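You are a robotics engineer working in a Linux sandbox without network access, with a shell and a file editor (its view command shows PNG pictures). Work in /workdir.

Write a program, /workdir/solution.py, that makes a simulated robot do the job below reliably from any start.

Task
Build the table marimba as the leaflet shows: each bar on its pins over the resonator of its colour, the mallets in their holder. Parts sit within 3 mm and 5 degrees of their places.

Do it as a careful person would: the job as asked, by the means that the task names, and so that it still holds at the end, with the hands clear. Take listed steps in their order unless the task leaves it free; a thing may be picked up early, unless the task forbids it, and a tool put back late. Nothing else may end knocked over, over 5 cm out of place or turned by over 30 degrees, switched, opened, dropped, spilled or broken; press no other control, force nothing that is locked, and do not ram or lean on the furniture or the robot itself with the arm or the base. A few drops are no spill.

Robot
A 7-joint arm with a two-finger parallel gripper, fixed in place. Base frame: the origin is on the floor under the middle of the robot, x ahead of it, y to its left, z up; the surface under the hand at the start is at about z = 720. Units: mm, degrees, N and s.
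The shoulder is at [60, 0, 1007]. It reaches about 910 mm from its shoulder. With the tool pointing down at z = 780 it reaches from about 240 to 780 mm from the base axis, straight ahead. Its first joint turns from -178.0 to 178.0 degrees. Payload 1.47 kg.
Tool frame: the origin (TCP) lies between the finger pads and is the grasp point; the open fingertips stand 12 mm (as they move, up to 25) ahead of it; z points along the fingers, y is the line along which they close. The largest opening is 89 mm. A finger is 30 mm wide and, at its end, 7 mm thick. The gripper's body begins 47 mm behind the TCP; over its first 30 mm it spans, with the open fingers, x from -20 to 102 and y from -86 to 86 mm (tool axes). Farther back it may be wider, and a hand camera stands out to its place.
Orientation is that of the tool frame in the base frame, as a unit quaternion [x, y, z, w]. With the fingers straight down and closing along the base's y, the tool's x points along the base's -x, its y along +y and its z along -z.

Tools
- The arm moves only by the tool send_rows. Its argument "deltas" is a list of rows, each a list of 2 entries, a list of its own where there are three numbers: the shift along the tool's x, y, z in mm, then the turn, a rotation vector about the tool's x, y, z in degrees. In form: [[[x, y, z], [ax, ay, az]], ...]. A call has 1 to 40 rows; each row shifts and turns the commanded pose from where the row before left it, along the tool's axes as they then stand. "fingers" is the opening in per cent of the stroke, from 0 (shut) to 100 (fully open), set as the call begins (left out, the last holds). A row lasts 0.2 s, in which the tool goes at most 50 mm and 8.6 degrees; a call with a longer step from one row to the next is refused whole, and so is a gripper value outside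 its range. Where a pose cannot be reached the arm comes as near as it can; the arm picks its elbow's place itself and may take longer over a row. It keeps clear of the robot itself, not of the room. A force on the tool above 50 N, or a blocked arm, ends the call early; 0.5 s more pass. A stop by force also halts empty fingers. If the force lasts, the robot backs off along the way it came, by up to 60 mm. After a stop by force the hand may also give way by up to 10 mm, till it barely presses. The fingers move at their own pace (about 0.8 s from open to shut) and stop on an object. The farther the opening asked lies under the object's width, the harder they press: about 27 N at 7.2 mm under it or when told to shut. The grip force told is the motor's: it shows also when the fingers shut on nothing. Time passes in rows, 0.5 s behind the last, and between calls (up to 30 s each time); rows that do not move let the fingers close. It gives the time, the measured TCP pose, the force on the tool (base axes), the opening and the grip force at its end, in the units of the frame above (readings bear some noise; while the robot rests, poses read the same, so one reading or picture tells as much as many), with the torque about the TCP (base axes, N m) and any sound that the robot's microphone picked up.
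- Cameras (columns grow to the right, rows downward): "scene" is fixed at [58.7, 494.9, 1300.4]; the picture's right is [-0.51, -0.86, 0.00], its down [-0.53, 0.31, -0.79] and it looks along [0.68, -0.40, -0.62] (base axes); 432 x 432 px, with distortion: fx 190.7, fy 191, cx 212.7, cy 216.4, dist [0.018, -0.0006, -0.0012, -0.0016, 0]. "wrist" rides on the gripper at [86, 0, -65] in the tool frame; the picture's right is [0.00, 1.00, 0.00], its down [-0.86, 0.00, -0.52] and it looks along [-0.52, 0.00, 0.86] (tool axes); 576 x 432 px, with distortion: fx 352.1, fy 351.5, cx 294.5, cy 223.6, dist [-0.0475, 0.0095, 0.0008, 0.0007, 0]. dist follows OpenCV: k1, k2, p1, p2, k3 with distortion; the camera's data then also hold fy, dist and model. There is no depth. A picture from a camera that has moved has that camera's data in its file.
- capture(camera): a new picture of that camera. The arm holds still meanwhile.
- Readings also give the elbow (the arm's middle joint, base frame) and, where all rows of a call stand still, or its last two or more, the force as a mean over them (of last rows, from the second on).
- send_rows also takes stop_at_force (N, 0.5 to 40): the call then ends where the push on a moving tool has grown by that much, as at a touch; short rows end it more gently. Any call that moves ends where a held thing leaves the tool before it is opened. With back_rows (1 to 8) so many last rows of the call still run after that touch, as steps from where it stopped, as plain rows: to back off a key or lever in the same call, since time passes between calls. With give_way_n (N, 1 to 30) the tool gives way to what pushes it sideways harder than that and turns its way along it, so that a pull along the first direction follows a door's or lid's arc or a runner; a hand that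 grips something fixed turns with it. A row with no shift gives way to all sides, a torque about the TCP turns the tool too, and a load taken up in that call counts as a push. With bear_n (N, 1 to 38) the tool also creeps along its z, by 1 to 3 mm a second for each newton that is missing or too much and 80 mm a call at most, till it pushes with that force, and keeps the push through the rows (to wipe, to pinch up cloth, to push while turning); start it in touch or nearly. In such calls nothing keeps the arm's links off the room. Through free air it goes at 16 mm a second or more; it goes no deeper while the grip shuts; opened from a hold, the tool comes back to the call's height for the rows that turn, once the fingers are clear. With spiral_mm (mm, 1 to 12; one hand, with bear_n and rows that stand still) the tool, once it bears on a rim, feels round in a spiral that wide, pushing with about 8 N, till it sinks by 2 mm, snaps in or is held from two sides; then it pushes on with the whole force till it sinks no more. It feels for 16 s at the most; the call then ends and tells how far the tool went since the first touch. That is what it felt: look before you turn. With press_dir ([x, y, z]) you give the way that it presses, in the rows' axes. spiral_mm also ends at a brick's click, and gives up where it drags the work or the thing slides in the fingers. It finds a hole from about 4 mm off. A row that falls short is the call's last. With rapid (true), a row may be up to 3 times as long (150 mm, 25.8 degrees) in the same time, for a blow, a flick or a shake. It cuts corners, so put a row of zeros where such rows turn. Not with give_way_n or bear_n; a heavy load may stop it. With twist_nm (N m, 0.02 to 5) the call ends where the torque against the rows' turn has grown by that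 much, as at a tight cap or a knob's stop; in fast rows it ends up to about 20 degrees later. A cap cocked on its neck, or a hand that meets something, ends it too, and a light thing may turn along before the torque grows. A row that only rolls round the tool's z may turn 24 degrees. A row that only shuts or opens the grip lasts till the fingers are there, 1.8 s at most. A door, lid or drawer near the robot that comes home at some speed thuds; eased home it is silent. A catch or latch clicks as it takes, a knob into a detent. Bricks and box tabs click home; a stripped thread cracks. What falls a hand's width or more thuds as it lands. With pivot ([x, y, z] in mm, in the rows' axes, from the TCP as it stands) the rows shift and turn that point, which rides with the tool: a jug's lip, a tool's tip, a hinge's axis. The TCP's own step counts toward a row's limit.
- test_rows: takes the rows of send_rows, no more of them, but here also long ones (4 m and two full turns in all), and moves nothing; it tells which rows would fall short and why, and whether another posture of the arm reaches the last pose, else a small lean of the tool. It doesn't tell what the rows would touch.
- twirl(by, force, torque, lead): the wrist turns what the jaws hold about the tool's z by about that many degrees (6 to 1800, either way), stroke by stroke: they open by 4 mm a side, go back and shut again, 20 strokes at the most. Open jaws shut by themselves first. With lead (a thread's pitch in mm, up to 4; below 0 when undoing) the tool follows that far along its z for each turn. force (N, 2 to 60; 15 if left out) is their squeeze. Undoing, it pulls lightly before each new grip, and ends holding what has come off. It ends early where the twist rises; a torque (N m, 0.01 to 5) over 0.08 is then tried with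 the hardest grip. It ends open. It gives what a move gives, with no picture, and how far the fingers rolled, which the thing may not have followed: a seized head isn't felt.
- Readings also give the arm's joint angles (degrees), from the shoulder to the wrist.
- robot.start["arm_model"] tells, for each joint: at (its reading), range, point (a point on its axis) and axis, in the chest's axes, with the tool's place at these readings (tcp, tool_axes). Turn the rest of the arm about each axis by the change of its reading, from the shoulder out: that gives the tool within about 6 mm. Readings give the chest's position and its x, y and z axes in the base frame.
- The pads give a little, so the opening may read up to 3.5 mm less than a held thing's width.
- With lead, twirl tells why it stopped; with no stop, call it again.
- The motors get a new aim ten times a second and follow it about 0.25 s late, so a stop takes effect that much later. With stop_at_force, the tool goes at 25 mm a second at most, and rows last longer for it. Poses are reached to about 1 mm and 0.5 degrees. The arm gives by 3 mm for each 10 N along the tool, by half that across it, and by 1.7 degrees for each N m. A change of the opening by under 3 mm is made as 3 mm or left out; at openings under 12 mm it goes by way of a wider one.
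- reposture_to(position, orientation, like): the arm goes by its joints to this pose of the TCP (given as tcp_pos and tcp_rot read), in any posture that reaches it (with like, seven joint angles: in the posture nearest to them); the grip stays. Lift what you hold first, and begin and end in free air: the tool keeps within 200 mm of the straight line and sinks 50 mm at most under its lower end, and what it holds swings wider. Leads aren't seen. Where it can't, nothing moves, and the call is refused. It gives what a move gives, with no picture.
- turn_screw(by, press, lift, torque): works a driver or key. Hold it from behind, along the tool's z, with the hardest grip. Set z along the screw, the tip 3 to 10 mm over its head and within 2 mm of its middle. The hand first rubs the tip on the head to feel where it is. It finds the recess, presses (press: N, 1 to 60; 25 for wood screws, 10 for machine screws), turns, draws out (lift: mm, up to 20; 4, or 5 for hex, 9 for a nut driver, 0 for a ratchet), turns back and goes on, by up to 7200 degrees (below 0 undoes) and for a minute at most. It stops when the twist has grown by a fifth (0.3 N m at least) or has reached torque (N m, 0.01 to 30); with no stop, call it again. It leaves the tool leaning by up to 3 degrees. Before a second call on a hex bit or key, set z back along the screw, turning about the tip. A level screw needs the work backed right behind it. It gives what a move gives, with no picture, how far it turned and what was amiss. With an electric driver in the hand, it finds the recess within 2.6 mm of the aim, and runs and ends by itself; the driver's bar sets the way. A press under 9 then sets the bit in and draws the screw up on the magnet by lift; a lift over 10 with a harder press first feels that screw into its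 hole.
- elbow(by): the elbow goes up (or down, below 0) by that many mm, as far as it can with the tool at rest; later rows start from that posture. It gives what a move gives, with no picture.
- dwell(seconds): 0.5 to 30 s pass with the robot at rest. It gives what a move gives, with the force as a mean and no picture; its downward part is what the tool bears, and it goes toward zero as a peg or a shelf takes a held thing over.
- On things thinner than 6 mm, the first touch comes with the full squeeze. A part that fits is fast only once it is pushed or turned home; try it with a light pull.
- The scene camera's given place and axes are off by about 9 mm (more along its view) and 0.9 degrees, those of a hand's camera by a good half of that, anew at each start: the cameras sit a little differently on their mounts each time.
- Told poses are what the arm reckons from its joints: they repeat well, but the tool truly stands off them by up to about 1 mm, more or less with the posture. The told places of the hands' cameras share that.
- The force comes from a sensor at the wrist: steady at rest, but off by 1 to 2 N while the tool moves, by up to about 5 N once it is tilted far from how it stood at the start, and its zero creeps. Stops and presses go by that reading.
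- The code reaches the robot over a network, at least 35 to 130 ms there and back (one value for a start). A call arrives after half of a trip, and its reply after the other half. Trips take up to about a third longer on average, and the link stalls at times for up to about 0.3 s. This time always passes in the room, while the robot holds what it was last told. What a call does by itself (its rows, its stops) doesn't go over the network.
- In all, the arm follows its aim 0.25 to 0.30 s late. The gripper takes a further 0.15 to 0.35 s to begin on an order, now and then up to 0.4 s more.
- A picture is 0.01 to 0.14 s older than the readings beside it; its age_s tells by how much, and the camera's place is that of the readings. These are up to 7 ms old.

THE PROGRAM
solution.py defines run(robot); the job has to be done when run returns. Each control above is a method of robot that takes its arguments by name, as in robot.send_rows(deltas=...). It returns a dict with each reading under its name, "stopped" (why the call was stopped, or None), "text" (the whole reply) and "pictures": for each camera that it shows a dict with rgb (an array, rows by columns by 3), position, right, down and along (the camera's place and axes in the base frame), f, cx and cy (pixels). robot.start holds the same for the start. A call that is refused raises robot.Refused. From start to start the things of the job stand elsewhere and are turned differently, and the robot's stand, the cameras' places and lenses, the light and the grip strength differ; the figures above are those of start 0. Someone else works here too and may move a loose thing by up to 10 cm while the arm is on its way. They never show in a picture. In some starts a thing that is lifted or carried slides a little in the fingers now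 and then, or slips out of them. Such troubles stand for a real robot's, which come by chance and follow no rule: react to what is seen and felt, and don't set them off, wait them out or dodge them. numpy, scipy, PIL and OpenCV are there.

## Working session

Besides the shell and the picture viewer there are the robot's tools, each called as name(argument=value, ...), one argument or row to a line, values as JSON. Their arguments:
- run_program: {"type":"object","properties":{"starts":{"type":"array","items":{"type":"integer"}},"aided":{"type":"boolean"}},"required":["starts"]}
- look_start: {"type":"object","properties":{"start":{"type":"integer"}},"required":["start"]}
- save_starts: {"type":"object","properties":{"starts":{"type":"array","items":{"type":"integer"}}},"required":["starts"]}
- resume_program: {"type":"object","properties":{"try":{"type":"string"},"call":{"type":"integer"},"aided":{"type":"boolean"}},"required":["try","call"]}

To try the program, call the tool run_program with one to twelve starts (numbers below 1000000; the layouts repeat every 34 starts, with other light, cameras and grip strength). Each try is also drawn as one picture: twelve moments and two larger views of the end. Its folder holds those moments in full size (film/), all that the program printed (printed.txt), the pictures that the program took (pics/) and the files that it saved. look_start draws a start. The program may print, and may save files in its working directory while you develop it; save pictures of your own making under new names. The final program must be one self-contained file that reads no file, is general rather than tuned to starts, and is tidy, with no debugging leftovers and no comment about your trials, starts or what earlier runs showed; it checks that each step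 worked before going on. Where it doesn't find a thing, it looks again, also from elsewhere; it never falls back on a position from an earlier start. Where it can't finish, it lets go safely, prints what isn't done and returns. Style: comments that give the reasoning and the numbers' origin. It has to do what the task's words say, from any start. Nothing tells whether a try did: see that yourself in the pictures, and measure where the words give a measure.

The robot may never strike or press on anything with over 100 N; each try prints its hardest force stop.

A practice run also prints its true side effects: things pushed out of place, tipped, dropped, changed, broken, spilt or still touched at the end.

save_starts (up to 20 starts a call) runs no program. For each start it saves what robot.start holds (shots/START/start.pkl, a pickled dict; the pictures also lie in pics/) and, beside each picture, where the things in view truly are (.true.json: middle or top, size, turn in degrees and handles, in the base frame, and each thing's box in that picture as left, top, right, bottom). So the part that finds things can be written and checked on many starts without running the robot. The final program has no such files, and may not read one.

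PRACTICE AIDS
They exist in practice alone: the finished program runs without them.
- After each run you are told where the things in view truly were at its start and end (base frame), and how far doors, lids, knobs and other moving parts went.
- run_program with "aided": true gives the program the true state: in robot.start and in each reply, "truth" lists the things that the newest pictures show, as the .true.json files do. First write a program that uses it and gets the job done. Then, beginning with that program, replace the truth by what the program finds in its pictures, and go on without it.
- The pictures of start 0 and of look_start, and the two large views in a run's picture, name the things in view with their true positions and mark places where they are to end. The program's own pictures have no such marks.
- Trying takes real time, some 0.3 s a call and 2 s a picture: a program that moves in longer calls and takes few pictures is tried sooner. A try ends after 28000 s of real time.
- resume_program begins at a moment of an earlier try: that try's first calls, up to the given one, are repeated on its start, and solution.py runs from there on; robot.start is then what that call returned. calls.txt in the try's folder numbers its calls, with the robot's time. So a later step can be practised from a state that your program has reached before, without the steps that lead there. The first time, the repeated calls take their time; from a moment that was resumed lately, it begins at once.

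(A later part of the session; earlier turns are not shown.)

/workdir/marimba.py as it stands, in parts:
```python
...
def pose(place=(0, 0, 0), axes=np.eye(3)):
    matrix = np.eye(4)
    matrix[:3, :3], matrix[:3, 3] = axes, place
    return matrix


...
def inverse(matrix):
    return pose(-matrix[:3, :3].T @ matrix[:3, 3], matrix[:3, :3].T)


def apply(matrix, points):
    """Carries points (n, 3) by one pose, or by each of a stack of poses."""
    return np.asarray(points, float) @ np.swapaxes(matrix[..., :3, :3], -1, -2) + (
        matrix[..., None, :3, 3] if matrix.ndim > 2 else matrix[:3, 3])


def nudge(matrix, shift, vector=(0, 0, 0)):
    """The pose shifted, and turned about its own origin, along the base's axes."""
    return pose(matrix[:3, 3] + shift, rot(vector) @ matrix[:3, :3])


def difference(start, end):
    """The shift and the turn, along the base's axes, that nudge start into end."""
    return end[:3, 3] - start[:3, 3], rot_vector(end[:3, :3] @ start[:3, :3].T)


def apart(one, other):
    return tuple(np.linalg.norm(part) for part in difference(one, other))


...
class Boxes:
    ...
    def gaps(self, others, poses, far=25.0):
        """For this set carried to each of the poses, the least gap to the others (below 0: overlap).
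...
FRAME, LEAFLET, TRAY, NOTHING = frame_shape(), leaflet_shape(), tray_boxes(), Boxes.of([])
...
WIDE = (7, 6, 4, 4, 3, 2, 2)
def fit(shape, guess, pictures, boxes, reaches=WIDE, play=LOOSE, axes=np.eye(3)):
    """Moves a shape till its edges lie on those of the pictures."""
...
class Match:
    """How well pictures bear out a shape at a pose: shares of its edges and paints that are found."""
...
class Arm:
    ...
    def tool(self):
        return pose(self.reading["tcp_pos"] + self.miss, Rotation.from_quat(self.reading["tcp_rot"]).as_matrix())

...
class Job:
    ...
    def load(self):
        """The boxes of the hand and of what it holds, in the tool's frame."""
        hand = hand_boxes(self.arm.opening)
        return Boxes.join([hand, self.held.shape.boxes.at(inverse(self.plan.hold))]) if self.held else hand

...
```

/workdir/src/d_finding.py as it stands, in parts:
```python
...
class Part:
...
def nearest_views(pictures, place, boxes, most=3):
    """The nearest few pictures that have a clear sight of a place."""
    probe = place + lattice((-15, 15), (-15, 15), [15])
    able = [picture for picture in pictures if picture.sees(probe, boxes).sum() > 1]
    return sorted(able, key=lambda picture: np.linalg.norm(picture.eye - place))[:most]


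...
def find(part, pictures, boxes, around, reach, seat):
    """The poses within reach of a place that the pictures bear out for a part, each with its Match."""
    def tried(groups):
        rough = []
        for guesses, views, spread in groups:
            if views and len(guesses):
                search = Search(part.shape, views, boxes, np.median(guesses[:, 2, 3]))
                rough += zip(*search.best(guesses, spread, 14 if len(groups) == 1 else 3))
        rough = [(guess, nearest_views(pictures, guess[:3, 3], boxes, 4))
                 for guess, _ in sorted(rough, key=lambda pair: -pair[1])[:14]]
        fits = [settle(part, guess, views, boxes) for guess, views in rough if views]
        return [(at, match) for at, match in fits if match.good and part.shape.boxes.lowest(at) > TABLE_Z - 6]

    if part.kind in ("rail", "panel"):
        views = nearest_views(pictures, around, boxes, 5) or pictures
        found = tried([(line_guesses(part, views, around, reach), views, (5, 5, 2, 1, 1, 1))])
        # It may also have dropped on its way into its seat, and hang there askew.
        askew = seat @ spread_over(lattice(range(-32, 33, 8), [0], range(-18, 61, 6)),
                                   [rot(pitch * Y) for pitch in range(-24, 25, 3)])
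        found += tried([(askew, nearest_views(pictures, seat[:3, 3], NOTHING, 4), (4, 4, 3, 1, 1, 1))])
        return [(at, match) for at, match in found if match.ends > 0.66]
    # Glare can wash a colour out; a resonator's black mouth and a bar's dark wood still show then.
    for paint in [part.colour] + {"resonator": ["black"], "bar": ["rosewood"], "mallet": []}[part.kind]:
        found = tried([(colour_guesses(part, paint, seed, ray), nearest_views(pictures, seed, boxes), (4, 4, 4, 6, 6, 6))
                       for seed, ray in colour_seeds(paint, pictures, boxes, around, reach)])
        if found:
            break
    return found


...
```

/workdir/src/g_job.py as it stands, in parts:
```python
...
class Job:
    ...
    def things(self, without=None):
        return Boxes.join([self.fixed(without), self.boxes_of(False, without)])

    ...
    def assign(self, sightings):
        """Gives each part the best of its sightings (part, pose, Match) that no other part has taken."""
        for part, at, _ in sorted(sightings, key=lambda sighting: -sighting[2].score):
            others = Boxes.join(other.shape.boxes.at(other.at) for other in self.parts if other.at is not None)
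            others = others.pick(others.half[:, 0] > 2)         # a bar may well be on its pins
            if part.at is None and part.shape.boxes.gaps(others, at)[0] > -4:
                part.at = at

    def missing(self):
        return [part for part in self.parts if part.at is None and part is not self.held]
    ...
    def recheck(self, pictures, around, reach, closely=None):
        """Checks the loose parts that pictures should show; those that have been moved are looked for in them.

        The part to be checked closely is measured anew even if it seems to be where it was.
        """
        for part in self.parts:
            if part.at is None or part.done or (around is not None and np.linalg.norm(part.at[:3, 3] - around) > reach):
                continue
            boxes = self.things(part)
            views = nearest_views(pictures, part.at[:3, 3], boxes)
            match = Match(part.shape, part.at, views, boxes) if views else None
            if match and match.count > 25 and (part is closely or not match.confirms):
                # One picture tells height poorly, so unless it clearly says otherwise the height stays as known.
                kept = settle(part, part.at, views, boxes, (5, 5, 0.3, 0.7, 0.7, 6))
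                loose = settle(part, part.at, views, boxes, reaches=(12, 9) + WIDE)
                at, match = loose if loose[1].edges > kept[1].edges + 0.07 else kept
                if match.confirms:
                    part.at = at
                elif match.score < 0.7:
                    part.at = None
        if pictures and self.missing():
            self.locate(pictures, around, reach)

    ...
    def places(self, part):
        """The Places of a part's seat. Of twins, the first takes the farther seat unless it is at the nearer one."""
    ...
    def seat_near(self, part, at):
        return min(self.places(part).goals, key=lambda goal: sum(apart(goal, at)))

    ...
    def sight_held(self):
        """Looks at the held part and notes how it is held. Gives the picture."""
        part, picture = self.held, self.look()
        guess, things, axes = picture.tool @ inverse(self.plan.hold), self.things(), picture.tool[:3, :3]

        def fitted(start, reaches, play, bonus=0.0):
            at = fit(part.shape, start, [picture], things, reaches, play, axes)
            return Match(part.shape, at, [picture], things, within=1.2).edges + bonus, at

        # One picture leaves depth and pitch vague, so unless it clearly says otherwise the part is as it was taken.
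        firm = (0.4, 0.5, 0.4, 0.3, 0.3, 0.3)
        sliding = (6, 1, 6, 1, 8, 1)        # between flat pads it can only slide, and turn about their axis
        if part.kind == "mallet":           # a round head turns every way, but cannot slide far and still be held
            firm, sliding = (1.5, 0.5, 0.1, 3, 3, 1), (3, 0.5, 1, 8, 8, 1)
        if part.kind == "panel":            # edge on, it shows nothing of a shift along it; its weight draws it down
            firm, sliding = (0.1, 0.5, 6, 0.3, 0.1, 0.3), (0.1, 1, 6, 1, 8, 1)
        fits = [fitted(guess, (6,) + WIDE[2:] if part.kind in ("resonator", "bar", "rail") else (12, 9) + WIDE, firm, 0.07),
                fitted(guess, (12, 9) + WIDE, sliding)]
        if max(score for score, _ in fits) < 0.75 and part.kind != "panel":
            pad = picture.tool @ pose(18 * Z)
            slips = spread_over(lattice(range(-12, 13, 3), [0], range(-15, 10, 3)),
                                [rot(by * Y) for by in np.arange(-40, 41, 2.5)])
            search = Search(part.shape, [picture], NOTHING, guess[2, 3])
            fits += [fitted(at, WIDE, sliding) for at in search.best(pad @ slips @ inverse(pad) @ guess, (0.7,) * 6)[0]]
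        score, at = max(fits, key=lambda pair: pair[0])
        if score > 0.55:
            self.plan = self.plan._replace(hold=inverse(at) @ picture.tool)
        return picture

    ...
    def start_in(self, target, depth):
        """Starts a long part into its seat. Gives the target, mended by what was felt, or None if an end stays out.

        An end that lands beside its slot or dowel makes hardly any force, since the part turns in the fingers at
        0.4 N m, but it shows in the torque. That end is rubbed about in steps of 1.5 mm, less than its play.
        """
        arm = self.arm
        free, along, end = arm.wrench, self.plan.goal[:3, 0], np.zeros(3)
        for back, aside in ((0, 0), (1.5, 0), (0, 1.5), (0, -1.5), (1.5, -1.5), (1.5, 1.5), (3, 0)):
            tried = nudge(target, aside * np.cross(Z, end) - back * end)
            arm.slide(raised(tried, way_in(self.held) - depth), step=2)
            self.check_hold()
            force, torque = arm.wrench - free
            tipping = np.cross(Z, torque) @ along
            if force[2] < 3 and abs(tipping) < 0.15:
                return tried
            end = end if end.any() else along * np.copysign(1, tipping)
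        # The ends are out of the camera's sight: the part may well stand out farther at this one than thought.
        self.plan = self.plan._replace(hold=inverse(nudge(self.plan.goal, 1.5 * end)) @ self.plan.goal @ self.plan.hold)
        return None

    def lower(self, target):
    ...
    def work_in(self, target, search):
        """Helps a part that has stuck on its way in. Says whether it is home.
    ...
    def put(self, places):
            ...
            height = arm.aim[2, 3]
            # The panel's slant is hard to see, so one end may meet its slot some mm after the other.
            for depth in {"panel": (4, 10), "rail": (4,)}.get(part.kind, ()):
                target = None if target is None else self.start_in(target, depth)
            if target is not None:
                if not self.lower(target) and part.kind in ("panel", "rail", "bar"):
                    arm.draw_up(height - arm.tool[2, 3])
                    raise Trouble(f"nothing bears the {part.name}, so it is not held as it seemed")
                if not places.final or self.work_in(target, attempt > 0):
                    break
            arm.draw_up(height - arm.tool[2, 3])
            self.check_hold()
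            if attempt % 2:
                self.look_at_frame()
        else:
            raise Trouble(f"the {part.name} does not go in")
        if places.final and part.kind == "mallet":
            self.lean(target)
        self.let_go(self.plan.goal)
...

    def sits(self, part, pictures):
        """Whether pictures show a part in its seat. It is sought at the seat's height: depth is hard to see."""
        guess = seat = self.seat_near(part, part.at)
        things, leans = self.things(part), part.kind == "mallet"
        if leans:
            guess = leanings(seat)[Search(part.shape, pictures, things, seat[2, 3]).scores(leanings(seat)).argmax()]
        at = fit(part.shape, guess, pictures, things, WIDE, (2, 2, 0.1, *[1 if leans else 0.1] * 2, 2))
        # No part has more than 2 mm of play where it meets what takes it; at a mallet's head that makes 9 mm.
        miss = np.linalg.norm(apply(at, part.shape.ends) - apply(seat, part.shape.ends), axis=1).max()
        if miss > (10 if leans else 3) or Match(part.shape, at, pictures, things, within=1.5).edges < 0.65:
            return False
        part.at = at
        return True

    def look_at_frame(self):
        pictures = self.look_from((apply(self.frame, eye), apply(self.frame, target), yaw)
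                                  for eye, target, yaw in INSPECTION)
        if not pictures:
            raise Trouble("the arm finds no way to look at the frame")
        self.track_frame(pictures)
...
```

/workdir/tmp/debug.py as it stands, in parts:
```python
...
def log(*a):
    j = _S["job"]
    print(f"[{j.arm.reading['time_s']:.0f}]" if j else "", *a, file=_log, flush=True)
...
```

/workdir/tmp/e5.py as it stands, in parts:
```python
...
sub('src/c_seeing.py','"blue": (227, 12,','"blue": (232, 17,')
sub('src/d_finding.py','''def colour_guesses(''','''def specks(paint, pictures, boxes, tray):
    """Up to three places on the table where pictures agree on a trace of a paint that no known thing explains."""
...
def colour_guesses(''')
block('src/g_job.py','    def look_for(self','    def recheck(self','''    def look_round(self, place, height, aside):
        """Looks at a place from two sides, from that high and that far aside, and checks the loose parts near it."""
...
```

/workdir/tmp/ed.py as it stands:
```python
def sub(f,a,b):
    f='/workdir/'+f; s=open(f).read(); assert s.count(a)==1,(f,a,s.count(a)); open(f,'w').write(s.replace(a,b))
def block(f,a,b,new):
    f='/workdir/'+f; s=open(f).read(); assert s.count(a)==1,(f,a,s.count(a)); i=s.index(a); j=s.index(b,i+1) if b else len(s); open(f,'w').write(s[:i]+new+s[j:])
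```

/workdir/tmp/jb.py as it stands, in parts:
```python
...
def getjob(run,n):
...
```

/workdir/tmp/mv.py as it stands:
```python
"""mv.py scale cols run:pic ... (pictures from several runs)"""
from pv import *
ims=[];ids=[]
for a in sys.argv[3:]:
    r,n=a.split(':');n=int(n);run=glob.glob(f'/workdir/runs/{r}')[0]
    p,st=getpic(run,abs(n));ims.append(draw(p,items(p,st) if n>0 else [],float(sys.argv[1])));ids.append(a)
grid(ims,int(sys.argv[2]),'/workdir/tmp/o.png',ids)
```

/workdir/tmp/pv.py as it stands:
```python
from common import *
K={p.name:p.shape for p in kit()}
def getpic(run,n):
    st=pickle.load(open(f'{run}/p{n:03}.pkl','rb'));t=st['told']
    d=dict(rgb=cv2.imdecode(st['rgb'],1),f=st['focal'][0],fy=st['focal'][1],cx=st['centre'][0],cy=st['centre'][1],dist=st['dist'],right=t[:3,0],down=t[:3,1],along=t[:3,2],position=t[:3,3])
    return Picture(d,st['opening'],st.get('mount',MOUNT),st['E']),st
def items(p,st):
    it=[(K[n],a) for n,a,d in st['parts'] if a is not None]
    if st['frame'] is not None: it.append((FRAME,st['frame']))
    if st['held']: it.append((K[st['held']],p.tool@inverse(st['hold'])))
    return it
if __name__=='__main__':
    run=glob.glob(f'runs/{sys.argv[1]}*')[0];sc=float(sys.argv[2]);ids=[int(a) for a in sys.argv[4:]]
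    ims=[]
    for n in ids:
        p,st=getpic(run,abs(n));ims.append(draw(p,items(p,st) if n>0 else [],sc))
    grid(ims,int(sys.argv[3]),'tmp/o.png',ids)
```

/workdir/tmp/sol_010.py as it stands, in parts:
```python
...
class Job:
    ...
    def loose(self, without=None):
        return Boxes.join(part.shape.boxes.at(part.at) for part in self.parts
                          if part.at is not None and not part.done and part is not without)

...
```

```bash
cd /workdir && for d in runs/02[56]_* runs/033_*; do sed 's/  */ /g' $d/log.txt | awk -v d=$(basename $d) '/PANEL \[/{if(!f){f=1; match($0,/tilt [0-9\/]*/); t=substr($0,RSTART+5,RLENGTH-5); match($0,/hold \[ ?[-0-9.]*/); printf "%s %s %s", d, t, substr($0,RSTART+6,RLENGTH-6)}} f&&/approach: moved/&&!a{a=1; s=$0; sub(/.*moved \[ ?/,"",s); split(s,v," "); printf " dy %s", v[2]} f&&/took/&&!k{k=1; printf " grip %s", $5} f&&/held: change/&&!h{h=1; s=$0; sub(/.*change \[ ?/,"",s); split(s,v," "); printf " hz %s pitch %s", v[3], v[5]} f&&/RUBBED/{printf " RUB%s/%s", $3,$4} f&&/start_in/{s=$0; sub(/.*W \[ ?/,"",s); split(s,v," "); printf " T%s", v[4]} f&&/lowered/&&!l{l=1; s=$0; sub(/.*lowered \[ ?/,"",s); split(s,v," "); printf " low %s", v[3]} f&&/sits panel 3/&&!q{q=1; printf " edges %s", $6} /RAIL \[/{exit} END{print ""}'; done
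```

```text
025_start13 10/10 -4.35 dy 0.54 grip 20.1 hz 0.25 pitch 0. T-0.07 T-0.06 low -0.08 edges 0.98

025_start33 10/10 -4.35 dy 0.85 grip 26.6 hz 0.03 pitch 0. T0.03 T0.02 low 0.26 edges 0.97
025_start35 10/10 -4.35 dy -0.12 grip 24.2 hz 1.13 pitch 0.57 T0.03 T0.06 low -0.87 edges 0.98
025_start36 10/10  4.35 dy -1.23 grip 22.3 hz 0.34 pitch -0. T0.01 T-0.06 low 0.19 edges 0.98
025_start38 10/10  4.35 dy -1.81 grip 27.0 hz 1.52 pitch -0. RUB4/1 RUB10/1 low -1.8 edges 0.98
025_start41 10/10  4.35 dy 0.14 grip 27.6 hz 1.68 pitch -0. T-0.08 T-0.1 low -1.73 edges 0.98
025_start43 10/10  4.35 dy -0.13 grip 27.0 hz 0.49 pitch 0. T-0.01 T0. low -0. edges 0.98
025_start46 10/10 -4.35 dy -0.1 grip 27.2 hz -0.03 pitch 0. T-0.08 T-0.06 low -0.08 edges 0.98
025_start50 10/10 -4.35 dy 0.9 grip 22.5 hz -0.62 pitch 0. T0.06 T0.06 low 0.63 edges 0.98
025_start53 10/10 -4.35 dy 0.66 grip 27.5 hz 1.93 pitch -0. RUB4/1 T0.09 low 0.48 edges 0.98
025_start6 10/10 -4.35 dy 0.38 grip 27.2 hz 0.23 pitch -0. T-0.04 T-0.05 low -0.31 edges 0.98
026_start24 10/10 -4.35 dy 0.13 grip 20.1 hz 1.03 pitch -0. T-0.11 T-0.25 low 32.1 T-0.06 T-0.05 edges 0.98
026_start34 0/0  0. dy -0.05 grip 26.8 hz -0.17 pitch 0. T-0.03 T0.02 low 0.26 edges 0.98
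026_start37 10/10  4.35 dy -1.11 grip 21.3 hz 2.58 pitch -0. RUB4/1 T-0.06 low 0.23 edges 0.97
026_start39 10/10  4.35 dy -0.85 grip 27.1 hz -0.08 pitch -0. T0.05 T0.05 low 0.36 edges 0.98

026_start45 10/10 -4.35 dy 2.16 grip 27.7 hz -0.66 pitch 0. RUB4/1 T-0.04 low 0.86 edges 0.98
026_start48 10/10  4.35 dy -0.24 grip 27.4 hz 0.19 pitch 0. T0.03 T0.02 low -0.08 edges 0.98
026_start51 10/10  4.35 dy -0.11 grip 27.0 hz 0.85 pitch 0. T0.07 T0.04 low -0.63 edges 0.98

026_start58 10/10 -4.35 dy 1.32 grip 27.2 hz -0.6 pitch 0. T0. T0.02 low 0.53 edges 0.98

026_start63 10/10 -4.35 dy 1.22 grip 27.0 hz -0.23 pitch 0. T-0.04 T-0.07 low 0.44 edges 0.98
033_start44 10/10 -4.35 dy -0.78 grip 25.3 hz 2.6 pitch -0. T0.04 T0.09 low -1.9 edges 0.98
033_start49 10/10 -4.35 dy 2.51 grip 21.9 hz 1.09 pitch 0.58 T-0.11 T-0.17 low -3.05 edges 0.71
033_start52 10/10 -4.35 dy -0.49 grip 27.0 hz -1.08 pitch 0. T-0.09 T-0.03 low 1.27 edges 0.98
033_start55 10/10  4.35 dy -1.5 grip 27.5 hz -0.07 pitch 0. RUB4/1 T-0.03 low -0.15 edges 0.98
033_start59 10/10  4.35 dy -0.59 grip 27.1 hz 3.06 pitch 2.23 T0. T-0.02 low -2.98 edges 0.98
033_start60 10/10  4.35 dy -2.32 grip 27.1 hz 0.43 pitch 0. RUB4/2 RUB10/5 low 32.32 edges 0.70
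033_start64 10/10  4.35 dy -0.17 grip 26.9 hz 0.06 pitch 0. T0. T0.02 low 0.27 edges 0.98
033_start66 10/10  4.35 dy 0.55 grip 20.7 hz 0.3 pitch 0. T0.09 T0.08 low -0.68 edges 0.98
033_start76 10/10  4.35 dy -1.09 grip 27.6 hz 0.83 pitch -0. RUB4/1 T0.01 low -1.3 edges 0.98
033_start79 10/10 -4.35 dy 1.48 grip 25.8 hz -0.05 pitch 0. RUB4/1 T-0.01 low 0.53 edges 0.98
033_start91 10/10  4.35 dy -1.93 grip 27.0 hz 0.62 pitch 0. RUB4/2 T0.24 low 30.46 edges 0.69 RUB4/4 T0.03
033_start95 10/10  4.35 dy 0.97 grip 21.4 hz 0.43 pitch 0. T0.04 T0.04 low -0.27 edges 0.98
```

```bash
cd /workdir && cat runs/02[56]_*/log.txt runs/033_*/log.txt | grep "  sits " | sed 's/  */ /g' | awk '{k=($4=="1"||$4=="2"||$4=="3")?$3:$4; n=($4=="1"||$4=="2"||$4=="3")?$4:$5; for(i=1;i<=NF;i++) if($i=="edges") e=$(i+1); print k,n,e}' | python -c "
import sys,collections,numpy as np
D=collections.defaultdict(list)
for l in sys.stdin:
    k,n,e=l.split();D[k,n].append(float(e))
for k,v in sorted(D.items()): print(k,len(v),np.sort(v)[:14],np.median(v))
"; grep "red bar\|RED BAR" runs/033_start60/log.txt | sed 's/  */ /g' | cut -c1-120 | head -40
```

```text
('bar', '1') 224 [0.66 0.72 0.75 0.81 0.82 0.85 0.88 0.88 0.89 0.89 0.89 0.89 0.89 0.89] 0.94
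('bar', '2') 4 [0.9  0.94 0.95 0.97] 0.945
('bar', '3') 622 [0.7  0.71 0.71 0.76 0.88 0.91 0.91 0.91 0.91 0.91 0.91 0.92 0.92 0.92] 0.97
('mallet', '1') 68 [0.81 0.82 0.84 0.84 0.84 0.84 0.86 0.86 0.86 0.86 0.86 0.86 0.86 0.86] 0.89
('mallet', '3') 64 [0.8  0.85 0.86 0.87 0.88 0.88 0.88 0.88 0.88 0.88 0.88 0.88 0.88 0.89] 0.9
('panel', '1') 32 [0.76 0.79 0.88 0.89 0.89 0.89 0.89 0.91 0.91 0.92 0.93 0.93 0.93 0.94] 0.94
('panel', '3') 33 [0.69 0.7  0.71 0.97 0.97 0.98 0.98 0.98 0.98 0.98 0.98 0.98 0.98 0.98] 0.98
('rail', '1') 64 [0.89 0.92 0.92 0.92 0.94 0.94 0.94 0.94 0.95 0.95 0.95 0.95 0.96 0.96] 0.97
('rail', '3') 65 [0.91 0.92 0.92 0.92 0.93 0.94 0.94 0.94 0.94 0.94 0.94 0.95 0.95 0.95] 0.97
('resonator', '1') 248 [0.82 0.84 0.84 0.85 0.88 0.88 0.89 0.9  0.9  0.9  0.9  0.9  0.9  0.9 ] 0.94
('resonator', '2') 17 [0.92 0.92 0.93 0.93 0.93 0.93 0.93 0.95 0.95 0.95 0.95 0.96 0.96 0.96] 0.95
('resonator', '3') 397 [0.79 0.8  0.81 0.89 0.89 0.9  0.9  0.9  0.91 0.91 0.91 0.91 0.92 0.92] 0.96
[402] RED BAR [ 391. -201. 742.] cost 1.8 w28/42 tilt 10/10 drop 0 final True hold [ 3.84 0. 21.8 ]
[434] NOT SITTING red bar 1 edges 0.49 n 90 [ 0.14 -0.29 0. -0. -0. -0. ]
[444] NOT SITTING red bar 3 edges 0.63 n 321 [ 0.46 0.06 0. -0. -0. -0.02]
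[444] ! put the red bar did not stay in its place
[540] RED BAR [385. 463. 728.] cost 7.5 w28/42 tilt 0/0 drop 0 final True hold [29. -0. 28.94]
[548] located; missing ['red bar']
[556] located; missing ['red bar']
[584] RED BAR [525. 249. 876.] cost 2.3 w28/42 tilt 7/0 drop 0 final True hold [ 0. 0. 24.14]
[616] NOT SITTING red bar 1 edges 0.51 n 91 [ 0.1 -0.26 0. 0. -0. -0. ]
[626] sits red bar 3 edges 0.71 n 321 [ 1.25 -1.26 0.04 -0. 0.03 1.56]
[638] NOT SITTING red bar 3 edges 0.72 n 320 [ 1.25 -1.26 0.04 -0. 0.03 1.56]
[646] RED BAR [524. 250. 878.] cost 2.2 w28/42 tilt 7/0 drop 0 final True hold [ 0. 0. 24.14]
[706] sits red bar 1 edges 0.66 n 95 [ 0.51 -1.99 0.01 0. 0.01 -0.1 ]
[716] NOT SITTING red bar 3 edges 0.66 n 315 [ 0.52 -1.99 0.01 0. 0.01 -0.1 ]
[724] RED BAR [524. 248. 877.] cost 2.6 w28/42 tilt 4/10 drop 0 final True hold [-22.54 0. 25.74]
[889] sits red bar 1 edges 0.75 n 98 [ 1.4 -0.62 0.02 0. 0.01 0.01]
[901] NOT SITTING red bar 3 edges 0.70 n 328 [ 1.4 -0.62 0.02 0. 0.01 0.01]
[908] RED BAR [524. 249. 876.] cost 2.4 w28/42 tilt 5/0 drop 0 final True hold [ 0. 0. 24.14]
[939] NOT SITTING red bar 1 edges 0.59 n 92 [ 0.5 -0.13 0. -0. -0. -0.02]
[949] NOT SITTING red bar 3 edges 0.67 n 325 [ 0.97 0.2 0. -0. -0. -0.06]
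[949] ! put the red bar did not stay in its place
[968] RED BAR [524. 249. 877.] cost 2.6 w28/42 tilt 4/10 drop 0 final True hold [-22.54 0. 25.74]
[1123] sits red bar 1 edges 0.82 n 98 [ 0.79 -0.61 0.02 0. -0.01 0. ]
[1135] sits red bar 3 edges 0.76 n 319 [ 0.26 -1.69 0.08 -0. 0.01 1.15]
[1228] NOT SITTING red bar 3 edges 0.64 n 314 [ 0.26 -1.69 0.08 -0. 0.01 1.15]
[1236] RED BAR [523. 248. 878.] cost 2.5 w28/42 tilt 4/10 drop 0 final True hold [-22.54 0. 25.74]
[1390] sits red bar 1 edges 0.81 n 98 [ 1.11 -0.74 0.01 0. 0. -0.26]
[1402] sits red bar 3 edges 0.70 n 317 [ 0.65 -1.82 0.02 -0. 0.01 1.02]
[1477] NOT SITTING red bar 3 edges 0.67 n 328 [ 0.65 -1.82 0.02 -0. 0.01 1.02]
[1487] RED BAR [523. 248. 877.] cost 2.4 w28/42 tilt 3/10 drop 0 final True hold [-29.43 -0. 24.52]
[1592] sits red bar 1 edges 0.72 n 94 [-0.96 -2.6 0.01 0. 0. 0.27]
[1605] sits red bar 3 edges 0.71 n 310 [ 0.2 0.5 0.03 0.01 0.02 -2.57]
```

```bash
cd /workdir && sed 's/  */ /g' runs/033_start64/log.txt | grep -v "pic \|approach: moved\|REFUSED\|swing" | awk '/ORANGE RES/{f=1} /PANEL/{exit} f' | grep -v "sits \(yellow\|green\|teal\|blue\|purple\)" | cut -c1-150 | grep -A40 "RED RES" | head -60
```

```text
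[238] RED RESONATOR [603. 193. 745.] cost 1.8 w26/40 tilt 12/12 drop 0 final False hold [-23.62 0. -69.77]
[252] took: width 26.0 27.8 F [-0.4, -0.8, -2.8]
[258] held: change [ 0.22 -0.01 -0.8 0.04 -0.04 0.03] edges 0.89 paint 1.00 n 88
[263] lowered [ 0.72 0.89 0.37 0.07 -0. -0.1 ] F [0.2, -0.6, 0.5] T [0.06, 0.03, -0.01]
[266] RED RESONATOR [315. 495. 737.] cost 2.0 w26/40 tilt 8/8 drop 0 final False hold [-18.93 0. -55.16]
[277] took: width 26.0 28.2 F [0.1, -0.2, -0.3]
[283] held: change [-0.03 -0.03 -0.12 -0.01 0.06 0.05] edges 0.80 paint 0.20 n 50
[288] lowered [ 0.63 0.34 0.97 0.12 0.1 -0.2 ] F [-0.5, 0.0, 0.9] T [-0.07, -0.04, -0.01]
[291] RED RESONATOR [495. 535. 737.] cost 8.7 w32/46 tilt 48/40 drop 10 final True hold [-21.38 0. 8.59]
[306] took: width 32.0 28.0 F [-0.4, 0.5, -1.7]
[310] held: change [-0.54 -0.03 -0.28 0.12 -0.21 -0.09] edges 0.93 paint 0.84 n 66
[312] held: change [ 0.02 0.04 -0.02 0.03 0. -0.01] edges 0.89 paint 0.74 n 66
[315] lowered [-0.1 -0.51 82.66 -0.24 -0.1 -0.08] F [-0.7, -2.6, 1.5] T [-0.02, 0.12, -0.05]
[324] PRESS () {'give_way_n': 2} [571.7 170.46 877.5 ] F [-1.2, -0.4, 4.1]
[328] NOT SITTING red resonator 1 edges 0.11 n 58 [ 0.29 -0.65 0. -0. 0. -0.02]
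[339] FRAME 3 [ 0.46 -2.33 -0.16] total [ 0.82 -1.56 -0.24]
[339] NOT SITTING red resonator 3 edges 0.53 n 158 [-0.56 1.68 0. 0. -0. 0.14]
[339] ! put the red resonator did not stay in its place
[350] NOT SITTING orange resonator 3 edges 0.51 n 162 [ 0.02 0.24 0.01 0. -0. -0.03]
[358] located; missing []
[358] ORANGE RESONATOR [577. 101. 863.] cost 2.3 w32/46 tilt 0/0 drop 0 final True hold [ 0. 0. 15.92]
[378] took: width 32.0 27.6 F [-0.3, 0.1, -0.6]
[380] held: change [-0.08 0.09 0.09 -0.15 0.64 -0. ] edges 0.87 paint 0.56 n 79
[386] lowered [-0.41 0.03 7.5 0.06 -0.11 -0.14] F [1.6, 2.4, -0.2] T [0.1, -0.07, -0.02]
[390] PRESS () {'give_way_n': 2} [575.16 101.88 880.4 ] F [-0.6, 1.2, 4.8]
[390] NOT IN [-0.81 0.03 7.4 0.22 -0.11 -0.14]
[397] held: change [-0.12 -0. 0.07 -0.04 0.39 0.02] edges 0.90 paint 0.56 n 79
[397] FRAME 1 [-1.02 1.51 0.13] total [ 0.03 -1.16 -0.13]
[404] lowered [ 0.11 0.89 1.64 -0.03 -0.47 0.2 ] F [-0.4, 0.0, 0.3] T [-0.03, 0.02, 0.0]
[408] sits orange resonator 1 edges 0.94 n 61 [ 0.31 -0.1 0. -0. 0. 0.42]
[408] RED RESONATOR [576. 146. 866.] cost 2.0 w32/46 tilt 0/0 drop 0 final True hold [ 0. 0. 15.92]
[412] RED RESONATOR [574. 142. 856.] cost 2.4 w32/46 tilt 0/0 drop 0 final True hold [ 0. 0. 15.92]
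[429] took: width 32.0 27.8 F [-0.2, -0.1, -0.7]
[430] held: change [ 6.04 0.14 -2.18 -0.1 -0.08 -0.17] edges 0.83 paint 0.98 n 86
[431] held: change [ 0.02 0.01 -0.05 0.02 -0. -0.02] edges 0.89 paint 0.99 n 86
[439] lowered [ 0.5 -0.45 1.1 -0.1 0.21 0.25] F [-0.5, -0.3, 0.1] T [0.01, -0.03, 0.01]
[443] sits red resonator 1 edges 0.94 n 58 [ 0.21 -0.69 0.01 -0.01 0. -0.14]
[453] sits orange resonator 3 edges 0.97 n 153 [ 0.29 0.37 0.04 0. -0.01 0.46]
[453] sits red resonator 3 edges 0.96 n 164 [ 0.5 -0.26 0.06 0.01 -0.01 0.32]
```

```bash
cd /workdir/tmp && export OMP_NUM_THREADS=1 OPENBLAS_NUM_THREADS=1; cat > t47.py <<'EOF'
from pv import *
import re
rows=[]
for run in sorted(glob.glob('/workdir/runs/02[56]_*')+glob.glob('/workdir/runs/033_*')):
    L=open(run+'/log.txt').read()
    m=re.search(r'PANEL \[.*\n(?:.*(?:swing|REFUSED).*\n)*.*pic (\d+)',L)
    if not m: continue
    n=int(m.group(1));S=lambda k:pickle.load(open(f'{run}/p{k:03}.pkl','rb'))
    a,b=S(11),S(n)
    P=lambda s,name:[p[1] for p in s['parts'] if p[0]==name]
    T=inverse(S(10)['frame'])
    r=[apply(T,P(a,'panel')[0][:3,3])[1],apply(T,P(b,'panel')[0][:3,3])[1],apply(T,P(a,'panel')[0][:3,3])[2]]+[apply(T,x[:3,3])[1] for x in P(a,'rail')]+[apply(T,b['frame'][:3,3])[1]]
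    rows.append(r);print(run[-11:],np.round(r,2))
print(np.mean(rows,0),np.std(rows,0))
EOF
python t47.py; cd ..; python tmp/mv.py 1.3 2 033_start49:34 033_start60:34
```

```text
025_start13 [-5.09 -5.09 33.33 -5.03 -5.06  0.32]
025_start33 [-5.16 -5.16 33.26 -5.06 -5.03  0.2 ]
025_start35 [-5.   -5.   33.43 -4.89 -5.05  0.09]
025_start36 [-5.04 -5.04 33.27 -4.94 -4.92 -0.27]
025_start38 [-5.09 -5.09 33.14 -5.04 -5.   -0.14]
025_start41 [-5.04 -5.04 33.1  -4.98 -5.05 -0.02]
025_start43 [-5.06 -5.06 33.22 -5.   -5.02  0.16]
025_start46 [-5.02 -5.02 33.18 -5.02 -5.06 -0.2 ]
025_start50 [-5.09 -5.09 33.08 -5.07 -5.02  0.08]
025_start53 [-5.13 -5.13 33.16 -5.04 -5.05  0.04]
/025_start6 [-4.99 -4.99 33.29 -4.92 -5.02  0.24]
026_start24 [-5.12 -5.12 33.09 -5.08 -5.07  0.1 ]
026_start34 [-5.07 -5.07 33.32 -5.06 -4.94 -0.08]
026_start37 [-5.15 -5.15 33.05 -5.1  -5.06 -0.15]
026_start39 [ -5.11  -5.11  33.21  -5.06 -46.67   0.27]
026_start45 [-5.07 -5.07 33.22 -4.89 -5.02  0.  ]
026_start48 [-5.03 -5.03 33.1  -5.   -5.04  0.01]
026_start51 [ -5.22  -5.22  33.19  -5.06 -15.87  -0.14]
026_start58 [-5.18 -5.18 33.07 -5.08 -5.12 -0.03]
026_start63 [-5.04 -5.04 33.13 -5.02 -5.   -0.08]
033_start44 [-5.01 -5.01 33.38 -4.95 -4.99 -0.28]
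033_start49 [-4.92 -4.92 33.06 -4.85 -4.91  0.01]
033_start52 [-5.01 -5.01 33.05 -4.98 -5.   -0.01]
033_start55 [-5.   -5.   33.08 -5.03 -5.02  0.14]
033_start59 [-5.06 -5.06 33.13 -5.04 -4.98  0.04]
033_start60 [-5.03 -5.03 33.25 -4.99 -4.97 -0.18]
033_start64 [-5.1  -5.1  33.2  -5.04 -5.09 -0.69]
033_start66 [-4.94 -4.94 33.03 -4.99 -4.93  0.06]
033_start76 [-5.13 -5.13 33.03 -5.05 -5.1  -0.15]
033_start79 [-5.01 -5.01 33.06 -4.93 -5.    0.02]
033_start91 [-5.07 -5.07 33.35 -5.05 -5.01  0.08]
033_start95 [-5.   -5.   33.16 -4.99 -5.02 -0.13]
[-5.06 -5.06 33.18 -5.01 -6.66 -0.02] [0.07 0.07 0.11 0.06 7.43 0.19]
```

View /workdir/tmp/o.png

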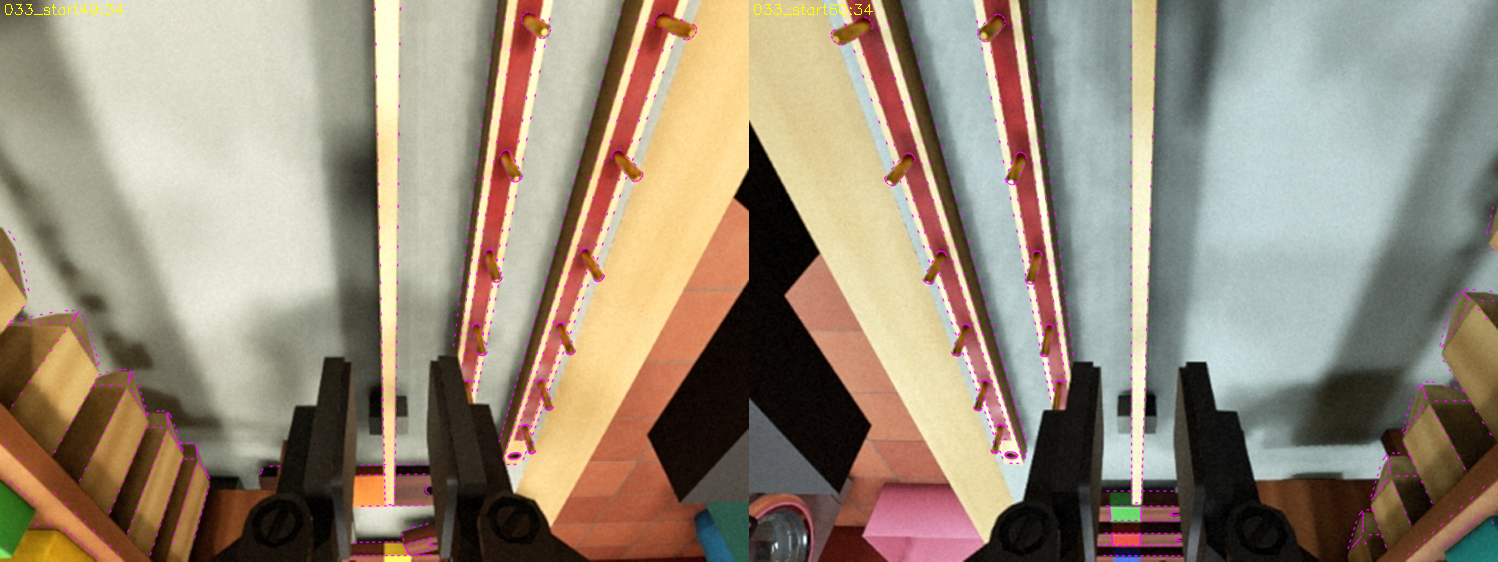

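```bash
cd /workdir && export OMP_NUM_THREADS=1 OPENBLAS_NUM_THREADS=1; python tmp/mv.py 0.85 3 033_start91:60 033_start91:64 033_start91:66; grep -n "" runs/033_start91/calls.txt | awk '$2>=498 && $2<=520' | head -20; sed -n 1,3p runs/033_start91/calls.txt; awk '{t=$2+0} t>498 && t<522' runs/033_start91/calls.txt
```

```text
292:292 498.9 s send_rows
293:293 499.0 s capture
294:294 500.4 s send_rows
295:295 502.7 s send_rows
296:296 505.7 s send_rows
297:297 510.1 s send_rows
298:298 511.6 s send_rows
299:299 513.0 s send_rows
300:300 514.2 s send_rows
301:301 515.5 s send_rows
302:302 516.7 s send_rows
303:303 517.7 s send_rows
304:304 518.9 s send_rows
1 3.5 s reposture_to
2 3.6 s capture
3 7.5 s reposture_to
292 498.9 s send_rows
293 499.0 s capture
294 500.4 s send_rows
295 502.7 s send_rows
296 505.7 s send_rows
297 510.1 s send_rows
298 511.6 s send_rows
299 513.0 s send_rows
300 514.2 s send_rows
301 515.5 s send_rows
302 516.7 s send_rows
303 517.7 s send_rows
304 518.9 s send_rows
305 520.7 s send_rows
306 521.5 s send_rows
```

View /workdir/tmp/o.png

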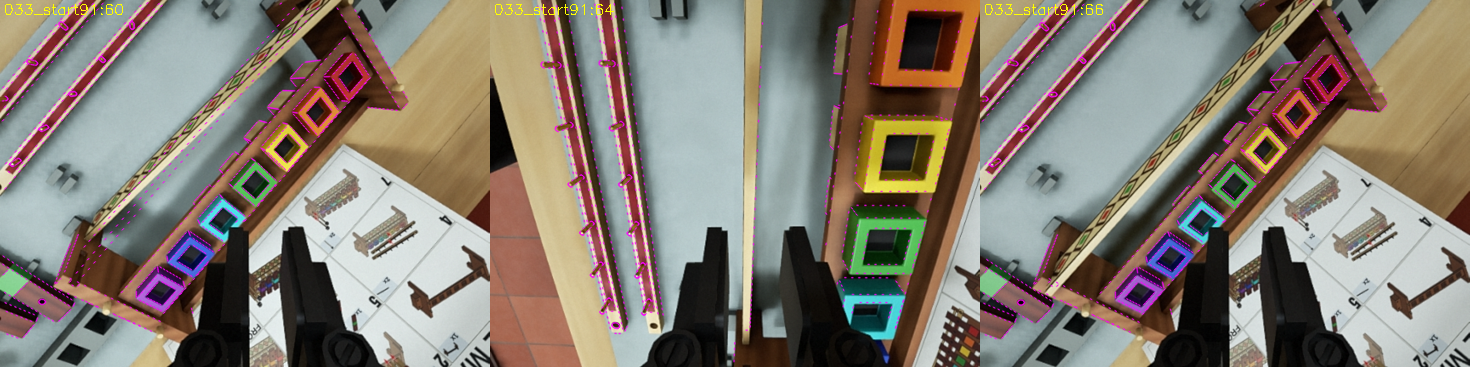

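```bash
cd /workdir && export OMP_NUM_THREADS=1 OPENBLAS_NUM_THREADS=1; for d in runs/02[56]_* runs/033_*; do sed 's/  */ /g' $d/log.txt | awk -v d=$(basename $d) '/RAIL \[/{f=1} /BAR \[/{exit} f&&/RUBBED|PRESS|NOT /{print d, substr($0,1,110)}'; done
cat > tmp/e1.py <<'EOF'
from ed import *
sub('src/g_job.py','''                at, match = loose if loose[1].edges > kept[1].edges + 0.07 else kept
                if match.confirms:
''','''                at, match = loose if loose[1].edges > kept[1].edges + 0.07 else kept
                along = apply(inverse(part.at), at[:3, 3])[0]
                if part.kind == "panel" and len(views) == 1 and abs(along) < 4:
                    at = at @ pose(-along * X)      # edge on, it shows just one end, too far off to be precise
                if match.confirms:
''')
sub('src/g_job.py','''        if score > 0.55:
            self.plan = self.plan._replace(hold=inverse(at) @ picture.tool)
''','''        if part.kind == "panel":            # so the pads' middle is taken to stay where it was along it
            at = at @ pose((apply(inverse(at), pad[:3, 3]) - apply(inverse(guess), pad[:3, 3])) * X)
        if score > 0.55:
            self.plan = self.plan._replace(hold=inverse(at) @ picture.tool)
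''')
sub('src/g_job.py','''            pad = picture.tool @ pose(18 * Z)
''','')
sub('src/g_job.py','''        guess, things, axes = picture.tool @ inverse(self.plan.hold), self.things(), picture.tool[:3, :3]
''','''        guess, things, axes = picture.tool @ inverse(self.plan.hold), self.things(), picture.tool[:3, :3]
        pad = picture.tool @ pose(14 * Z)
''')
sub('src/g_job.py','''        # The ends are out of the camera's sight: the part may well stand out farther at this one than thought.
        self.plan = self.plan._replace(hold=inverse(nudge(self.plan.goal, 1.5 * end)) @ self.plan.goal @ self.plan.hold)
        return None
''','''        self.caught_at(end)
        return None

    def caught_at(self, end):
        """The ends of a long part are out of sight: where one catches, it may well stand out farther than thought."""
        self.plan = self.plan._replace(hold=inverse(nudge(self.plan.goal, 1.5 * end)) @ self.plan.goal @ self.plan.hold)

    def hangs_askew(self):
        """Whether the panel has gone in with one end only. In a weak grip it turns without a torque to tell of it."""
        self.sight_held()
        slope = (self.arm.aim @ inverse(self.plan.hold))[2, 0]      # 54 mm of slot make it 0.16
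        if abs(slope) > 0.05:
            self.caught_at(np.sign(slope) * self.plan.goal[:3, 0])
        return abs(slope) > 0.05
''')
sub('src/g_job.py','''                if not places.final or self.work_in(target, attempt > 0):
                    break
''','''                askew = part.kind == "panel" and self.hangs_askew()
                if not places.final or (not askew and self.work_in(target, attempt > 0)):
                    break
''')
block('src/g_job.py','''        at = fit(part.shape, guess, pictures, things, WIDE, (2, 2, 0.1,''','''        part.at = at
        return True
''','''        at = fit(part.shape, guess, pictures, things, WIDE, (2, 2, 0.1, *[1 if leans else 0.1] * 2, 2))
        edges = Match(part.shape, at, pictures, things, within=1.5).edges
        # In its seat a part shows some nine tenths of its edges, but with one end out of it still three quarters.
        if 0.65 < edges < 0.87 and len(pictures) > 1:
            rivals = [other for other, _ in find(part, pictures, things, seat[:3, 3], 200, seat)
                      if apart(other, seat)[0] < 40] + [fit(part.shape, at, pictures, things)]
            if any(self.miss(part, other) > 4 + 8 * leans and
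                   Match(part.shape, other, pictures, things, within=1.5).edges > edges + 0.08 for other in rivals):
                return False
        # No part has more than 2 mm of play where it meets what takes it; at a mallet's head that makes 9 mm.
        if self.miss(part, at) > 3 + 7 * leans or edges < (0.65 if len(pictures) > 1 else 0.83):
            return False
''')
sub('src/g_job.py','''    def sits(self, part, pictures):
''','''    def miss(self, part, at):
        """How far a part at a pose is out of its seat, at the worse end."""
        return np.linalg.norm(apply(at, part.shape.ends) - apply(self.seat_near(part, at), part.shape.ends), axis=1).max()

    def sits(self, part, pictures):
''')
sub('src/d_finding.py','''        found += tried([(askew, nearest_views(pictures, seat[:3, 3], NOTHING, 4), (4, 4, 3, 1, 1, 1))])
        return [(at, match) for at, match in found if match.ends > 0.66]
''','''        deepest = part.shape.boxes.gaps(boxes, seat)[0] - 3        # its slots or holes are not in the boxes
        askew = askew[part.shape.boxes.gaps(boxes, askew) > deepest]
        hanging = tried([(askew, nearest_views(pictures, seat[:3, 3], NOTHING, 4), (2, 2, 3, 1, 1, 1))])
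        return ([(at, match) for at, match in found if match.ends > 0.66] +
                [(at, match) for at, match in hanging if match.ends > 0.4])
''')
EOF
cd tmp && python e1.py && cd .. && ./mk.sh; cat > tmp/t48.py <<'EOF'
from jb import *
import time
for run,ns,name in (('033_start49',(37,38,39),'panel'),('033_start60',(37,38,39),'panel'),('033_start91',(59,60,61),'panel'),('033_start91',(62,63),'panel'),('033_start91',(65,66,67),'panel'),('033_start91',(68,69),'panel'),('033_start95',(35,36,37),'panel')):
    j,p,st=getjob(run,ns[-1]);part=j.p[name];pics=[getpic('/workdir/runs/'+run,k)[0] for k in ns]
    seat=j.places(part).goals[0];part.at=seat;t=time.time()
    print(run,ns,j.sits(part,pics),round(time.time()-t,1))
    for at,m in sorted(find(part,pics,j.things(part),seat[:3,3],250,seat),key=lambda a:-a[1].score)[:4]:
        print('    ',np.concatenate(difference(j.seat_near(part,at),at)).round(1),round(m.edges,2),round(m.ends,2),round(m.score,2),part.shape.boxes.gaps(j.things(part),at).round(1))
EOF
cd tmp; python t48.py
```

```text
033_start49 (37, 38, 39) False 2.0
     [  0.   -3.1 -15.3 -18.2   0.3  -0. ] 0.95 0.85 1.35 [-5.9]
     [  0.   -3.1 -15.3 -18.2   0.3  -0. ] 0.95 0.85 1.35 [-5.9]
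     [  0.7  -3.3 -15.2 -18.2  -1.3   0.2] 0.93 0.75 1.33 [-6.1]
     [  0.7  -3.3 -15.1 -18.2  -1.3   0.2] 0.93 0.75 1.33 [-6.1]
033_start60 (37, 38, 39) False 2.2
     [-1.2  5.2 -8.4 20.8  0.4 -0.1] 0.95 0.9 1.35 [-3.]
     [-1.2  5.2 -8.4 20.8  0.4 -0.1] 0.95 0.86 1.35 [-3.]
     [-0.2 29.4  0.6 21.  -1.5 -0.4] 0.95 0.7 1.35 [-2.8]
     [-0.9 29.1  0.1 20.9  0.4 -0.1] 0.93 0.54 1.33 [-3.4]
033_start91 (59, 60, 61) False 0.3
     [ -0.9   3.7 -14.4  18.4   1.2  -0.2] 0.98 0.81 1.38 [-6.3]
     [ -1.    3.6 -14.1  18.5   1.2  -0.2] 0.97 0.86 1.37 [-6.1]
     [ -0.1   3.6 -14.8  18.4  -0.5  -0.5] 0.96 0.65 1.36 [-6.2]
     [ -1.1  -9.2 -18.6  18.5   1.1  -0.2] 0.96 0.68 1.36 [-10.1]
033_start91 (62, 63) False 0.2
     [ -0.2   3.6 -17.6  17.9   1.5  -0.3] 0.96 0.8 1.36 [-6.5]
     [ -0.4   3.4 -17.   18.1   1.5  -0.2] 0.96 0.79 1.36 [-6.2]
     [  0.1   4.3 -19.   19.1   1.5   0. ] 0.96 0.75 1.36 [-6.5]
     [ -0.4   6.5 -16.   18.7   1.4  -0.1] 0.95 0.6 1.35 [-8.9]
033_start91 (65, 66, 67) False 2.6
     [-0.5 -2.3 29.3  4.5 -0.2  0.2] 0.92 0.57 1.32 [-6.5]
     [-0.5 -2.4 29.2  4.4 -0.2  0.2] 0.92 0.57 1.32 [-6.7]
     [ 4.5  6.5 12.2  5.  -0.5  0.4] 0.95 0.5 1.23 [-11.7]
     [ 3.9  4.9 11.8  4.8  1.   0.4] 0.85 0.6 1.11 [-10.1]
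033_start91 (68, 69) False 0.2
     [-1.  -1.6 31.1  5.1 -0.2  0.2] 0.97 0.67 1.37 [-5.8]
     [ 0.2 -1.  26.1  7.3 -0.6  0.6] 0.96 0.6 1.36 [-6.3]
     [ 0.3 -0.8 26.   7.  -0.6  0.5] 0.96 0.56 1.36 [-6.2]
     [ 0.3 -0.8 25.9  7.  -0.7  0.5] 0.95 0.56 1.35 [-6.1]
033_start95 (35, 36, 37) False 0.4
     [-57.6  -4.2 -66.9  -0.    0.   -0. ] 0.97 0.84 1.37 [0.1]
     [-57.6  -4.2 -66.9  -0.    0.   -0. ] 0.97 0.84 1.37 [0.1]
     [-57.6  -4.2 -66.9  -0.    0.   -0. ] 0.97 0.84 1.37 [0.1]
     [-57.6  -4.2 -66.9  -0.    0.   -0. ] 0.97 0.84 1.37 [0.1]
```

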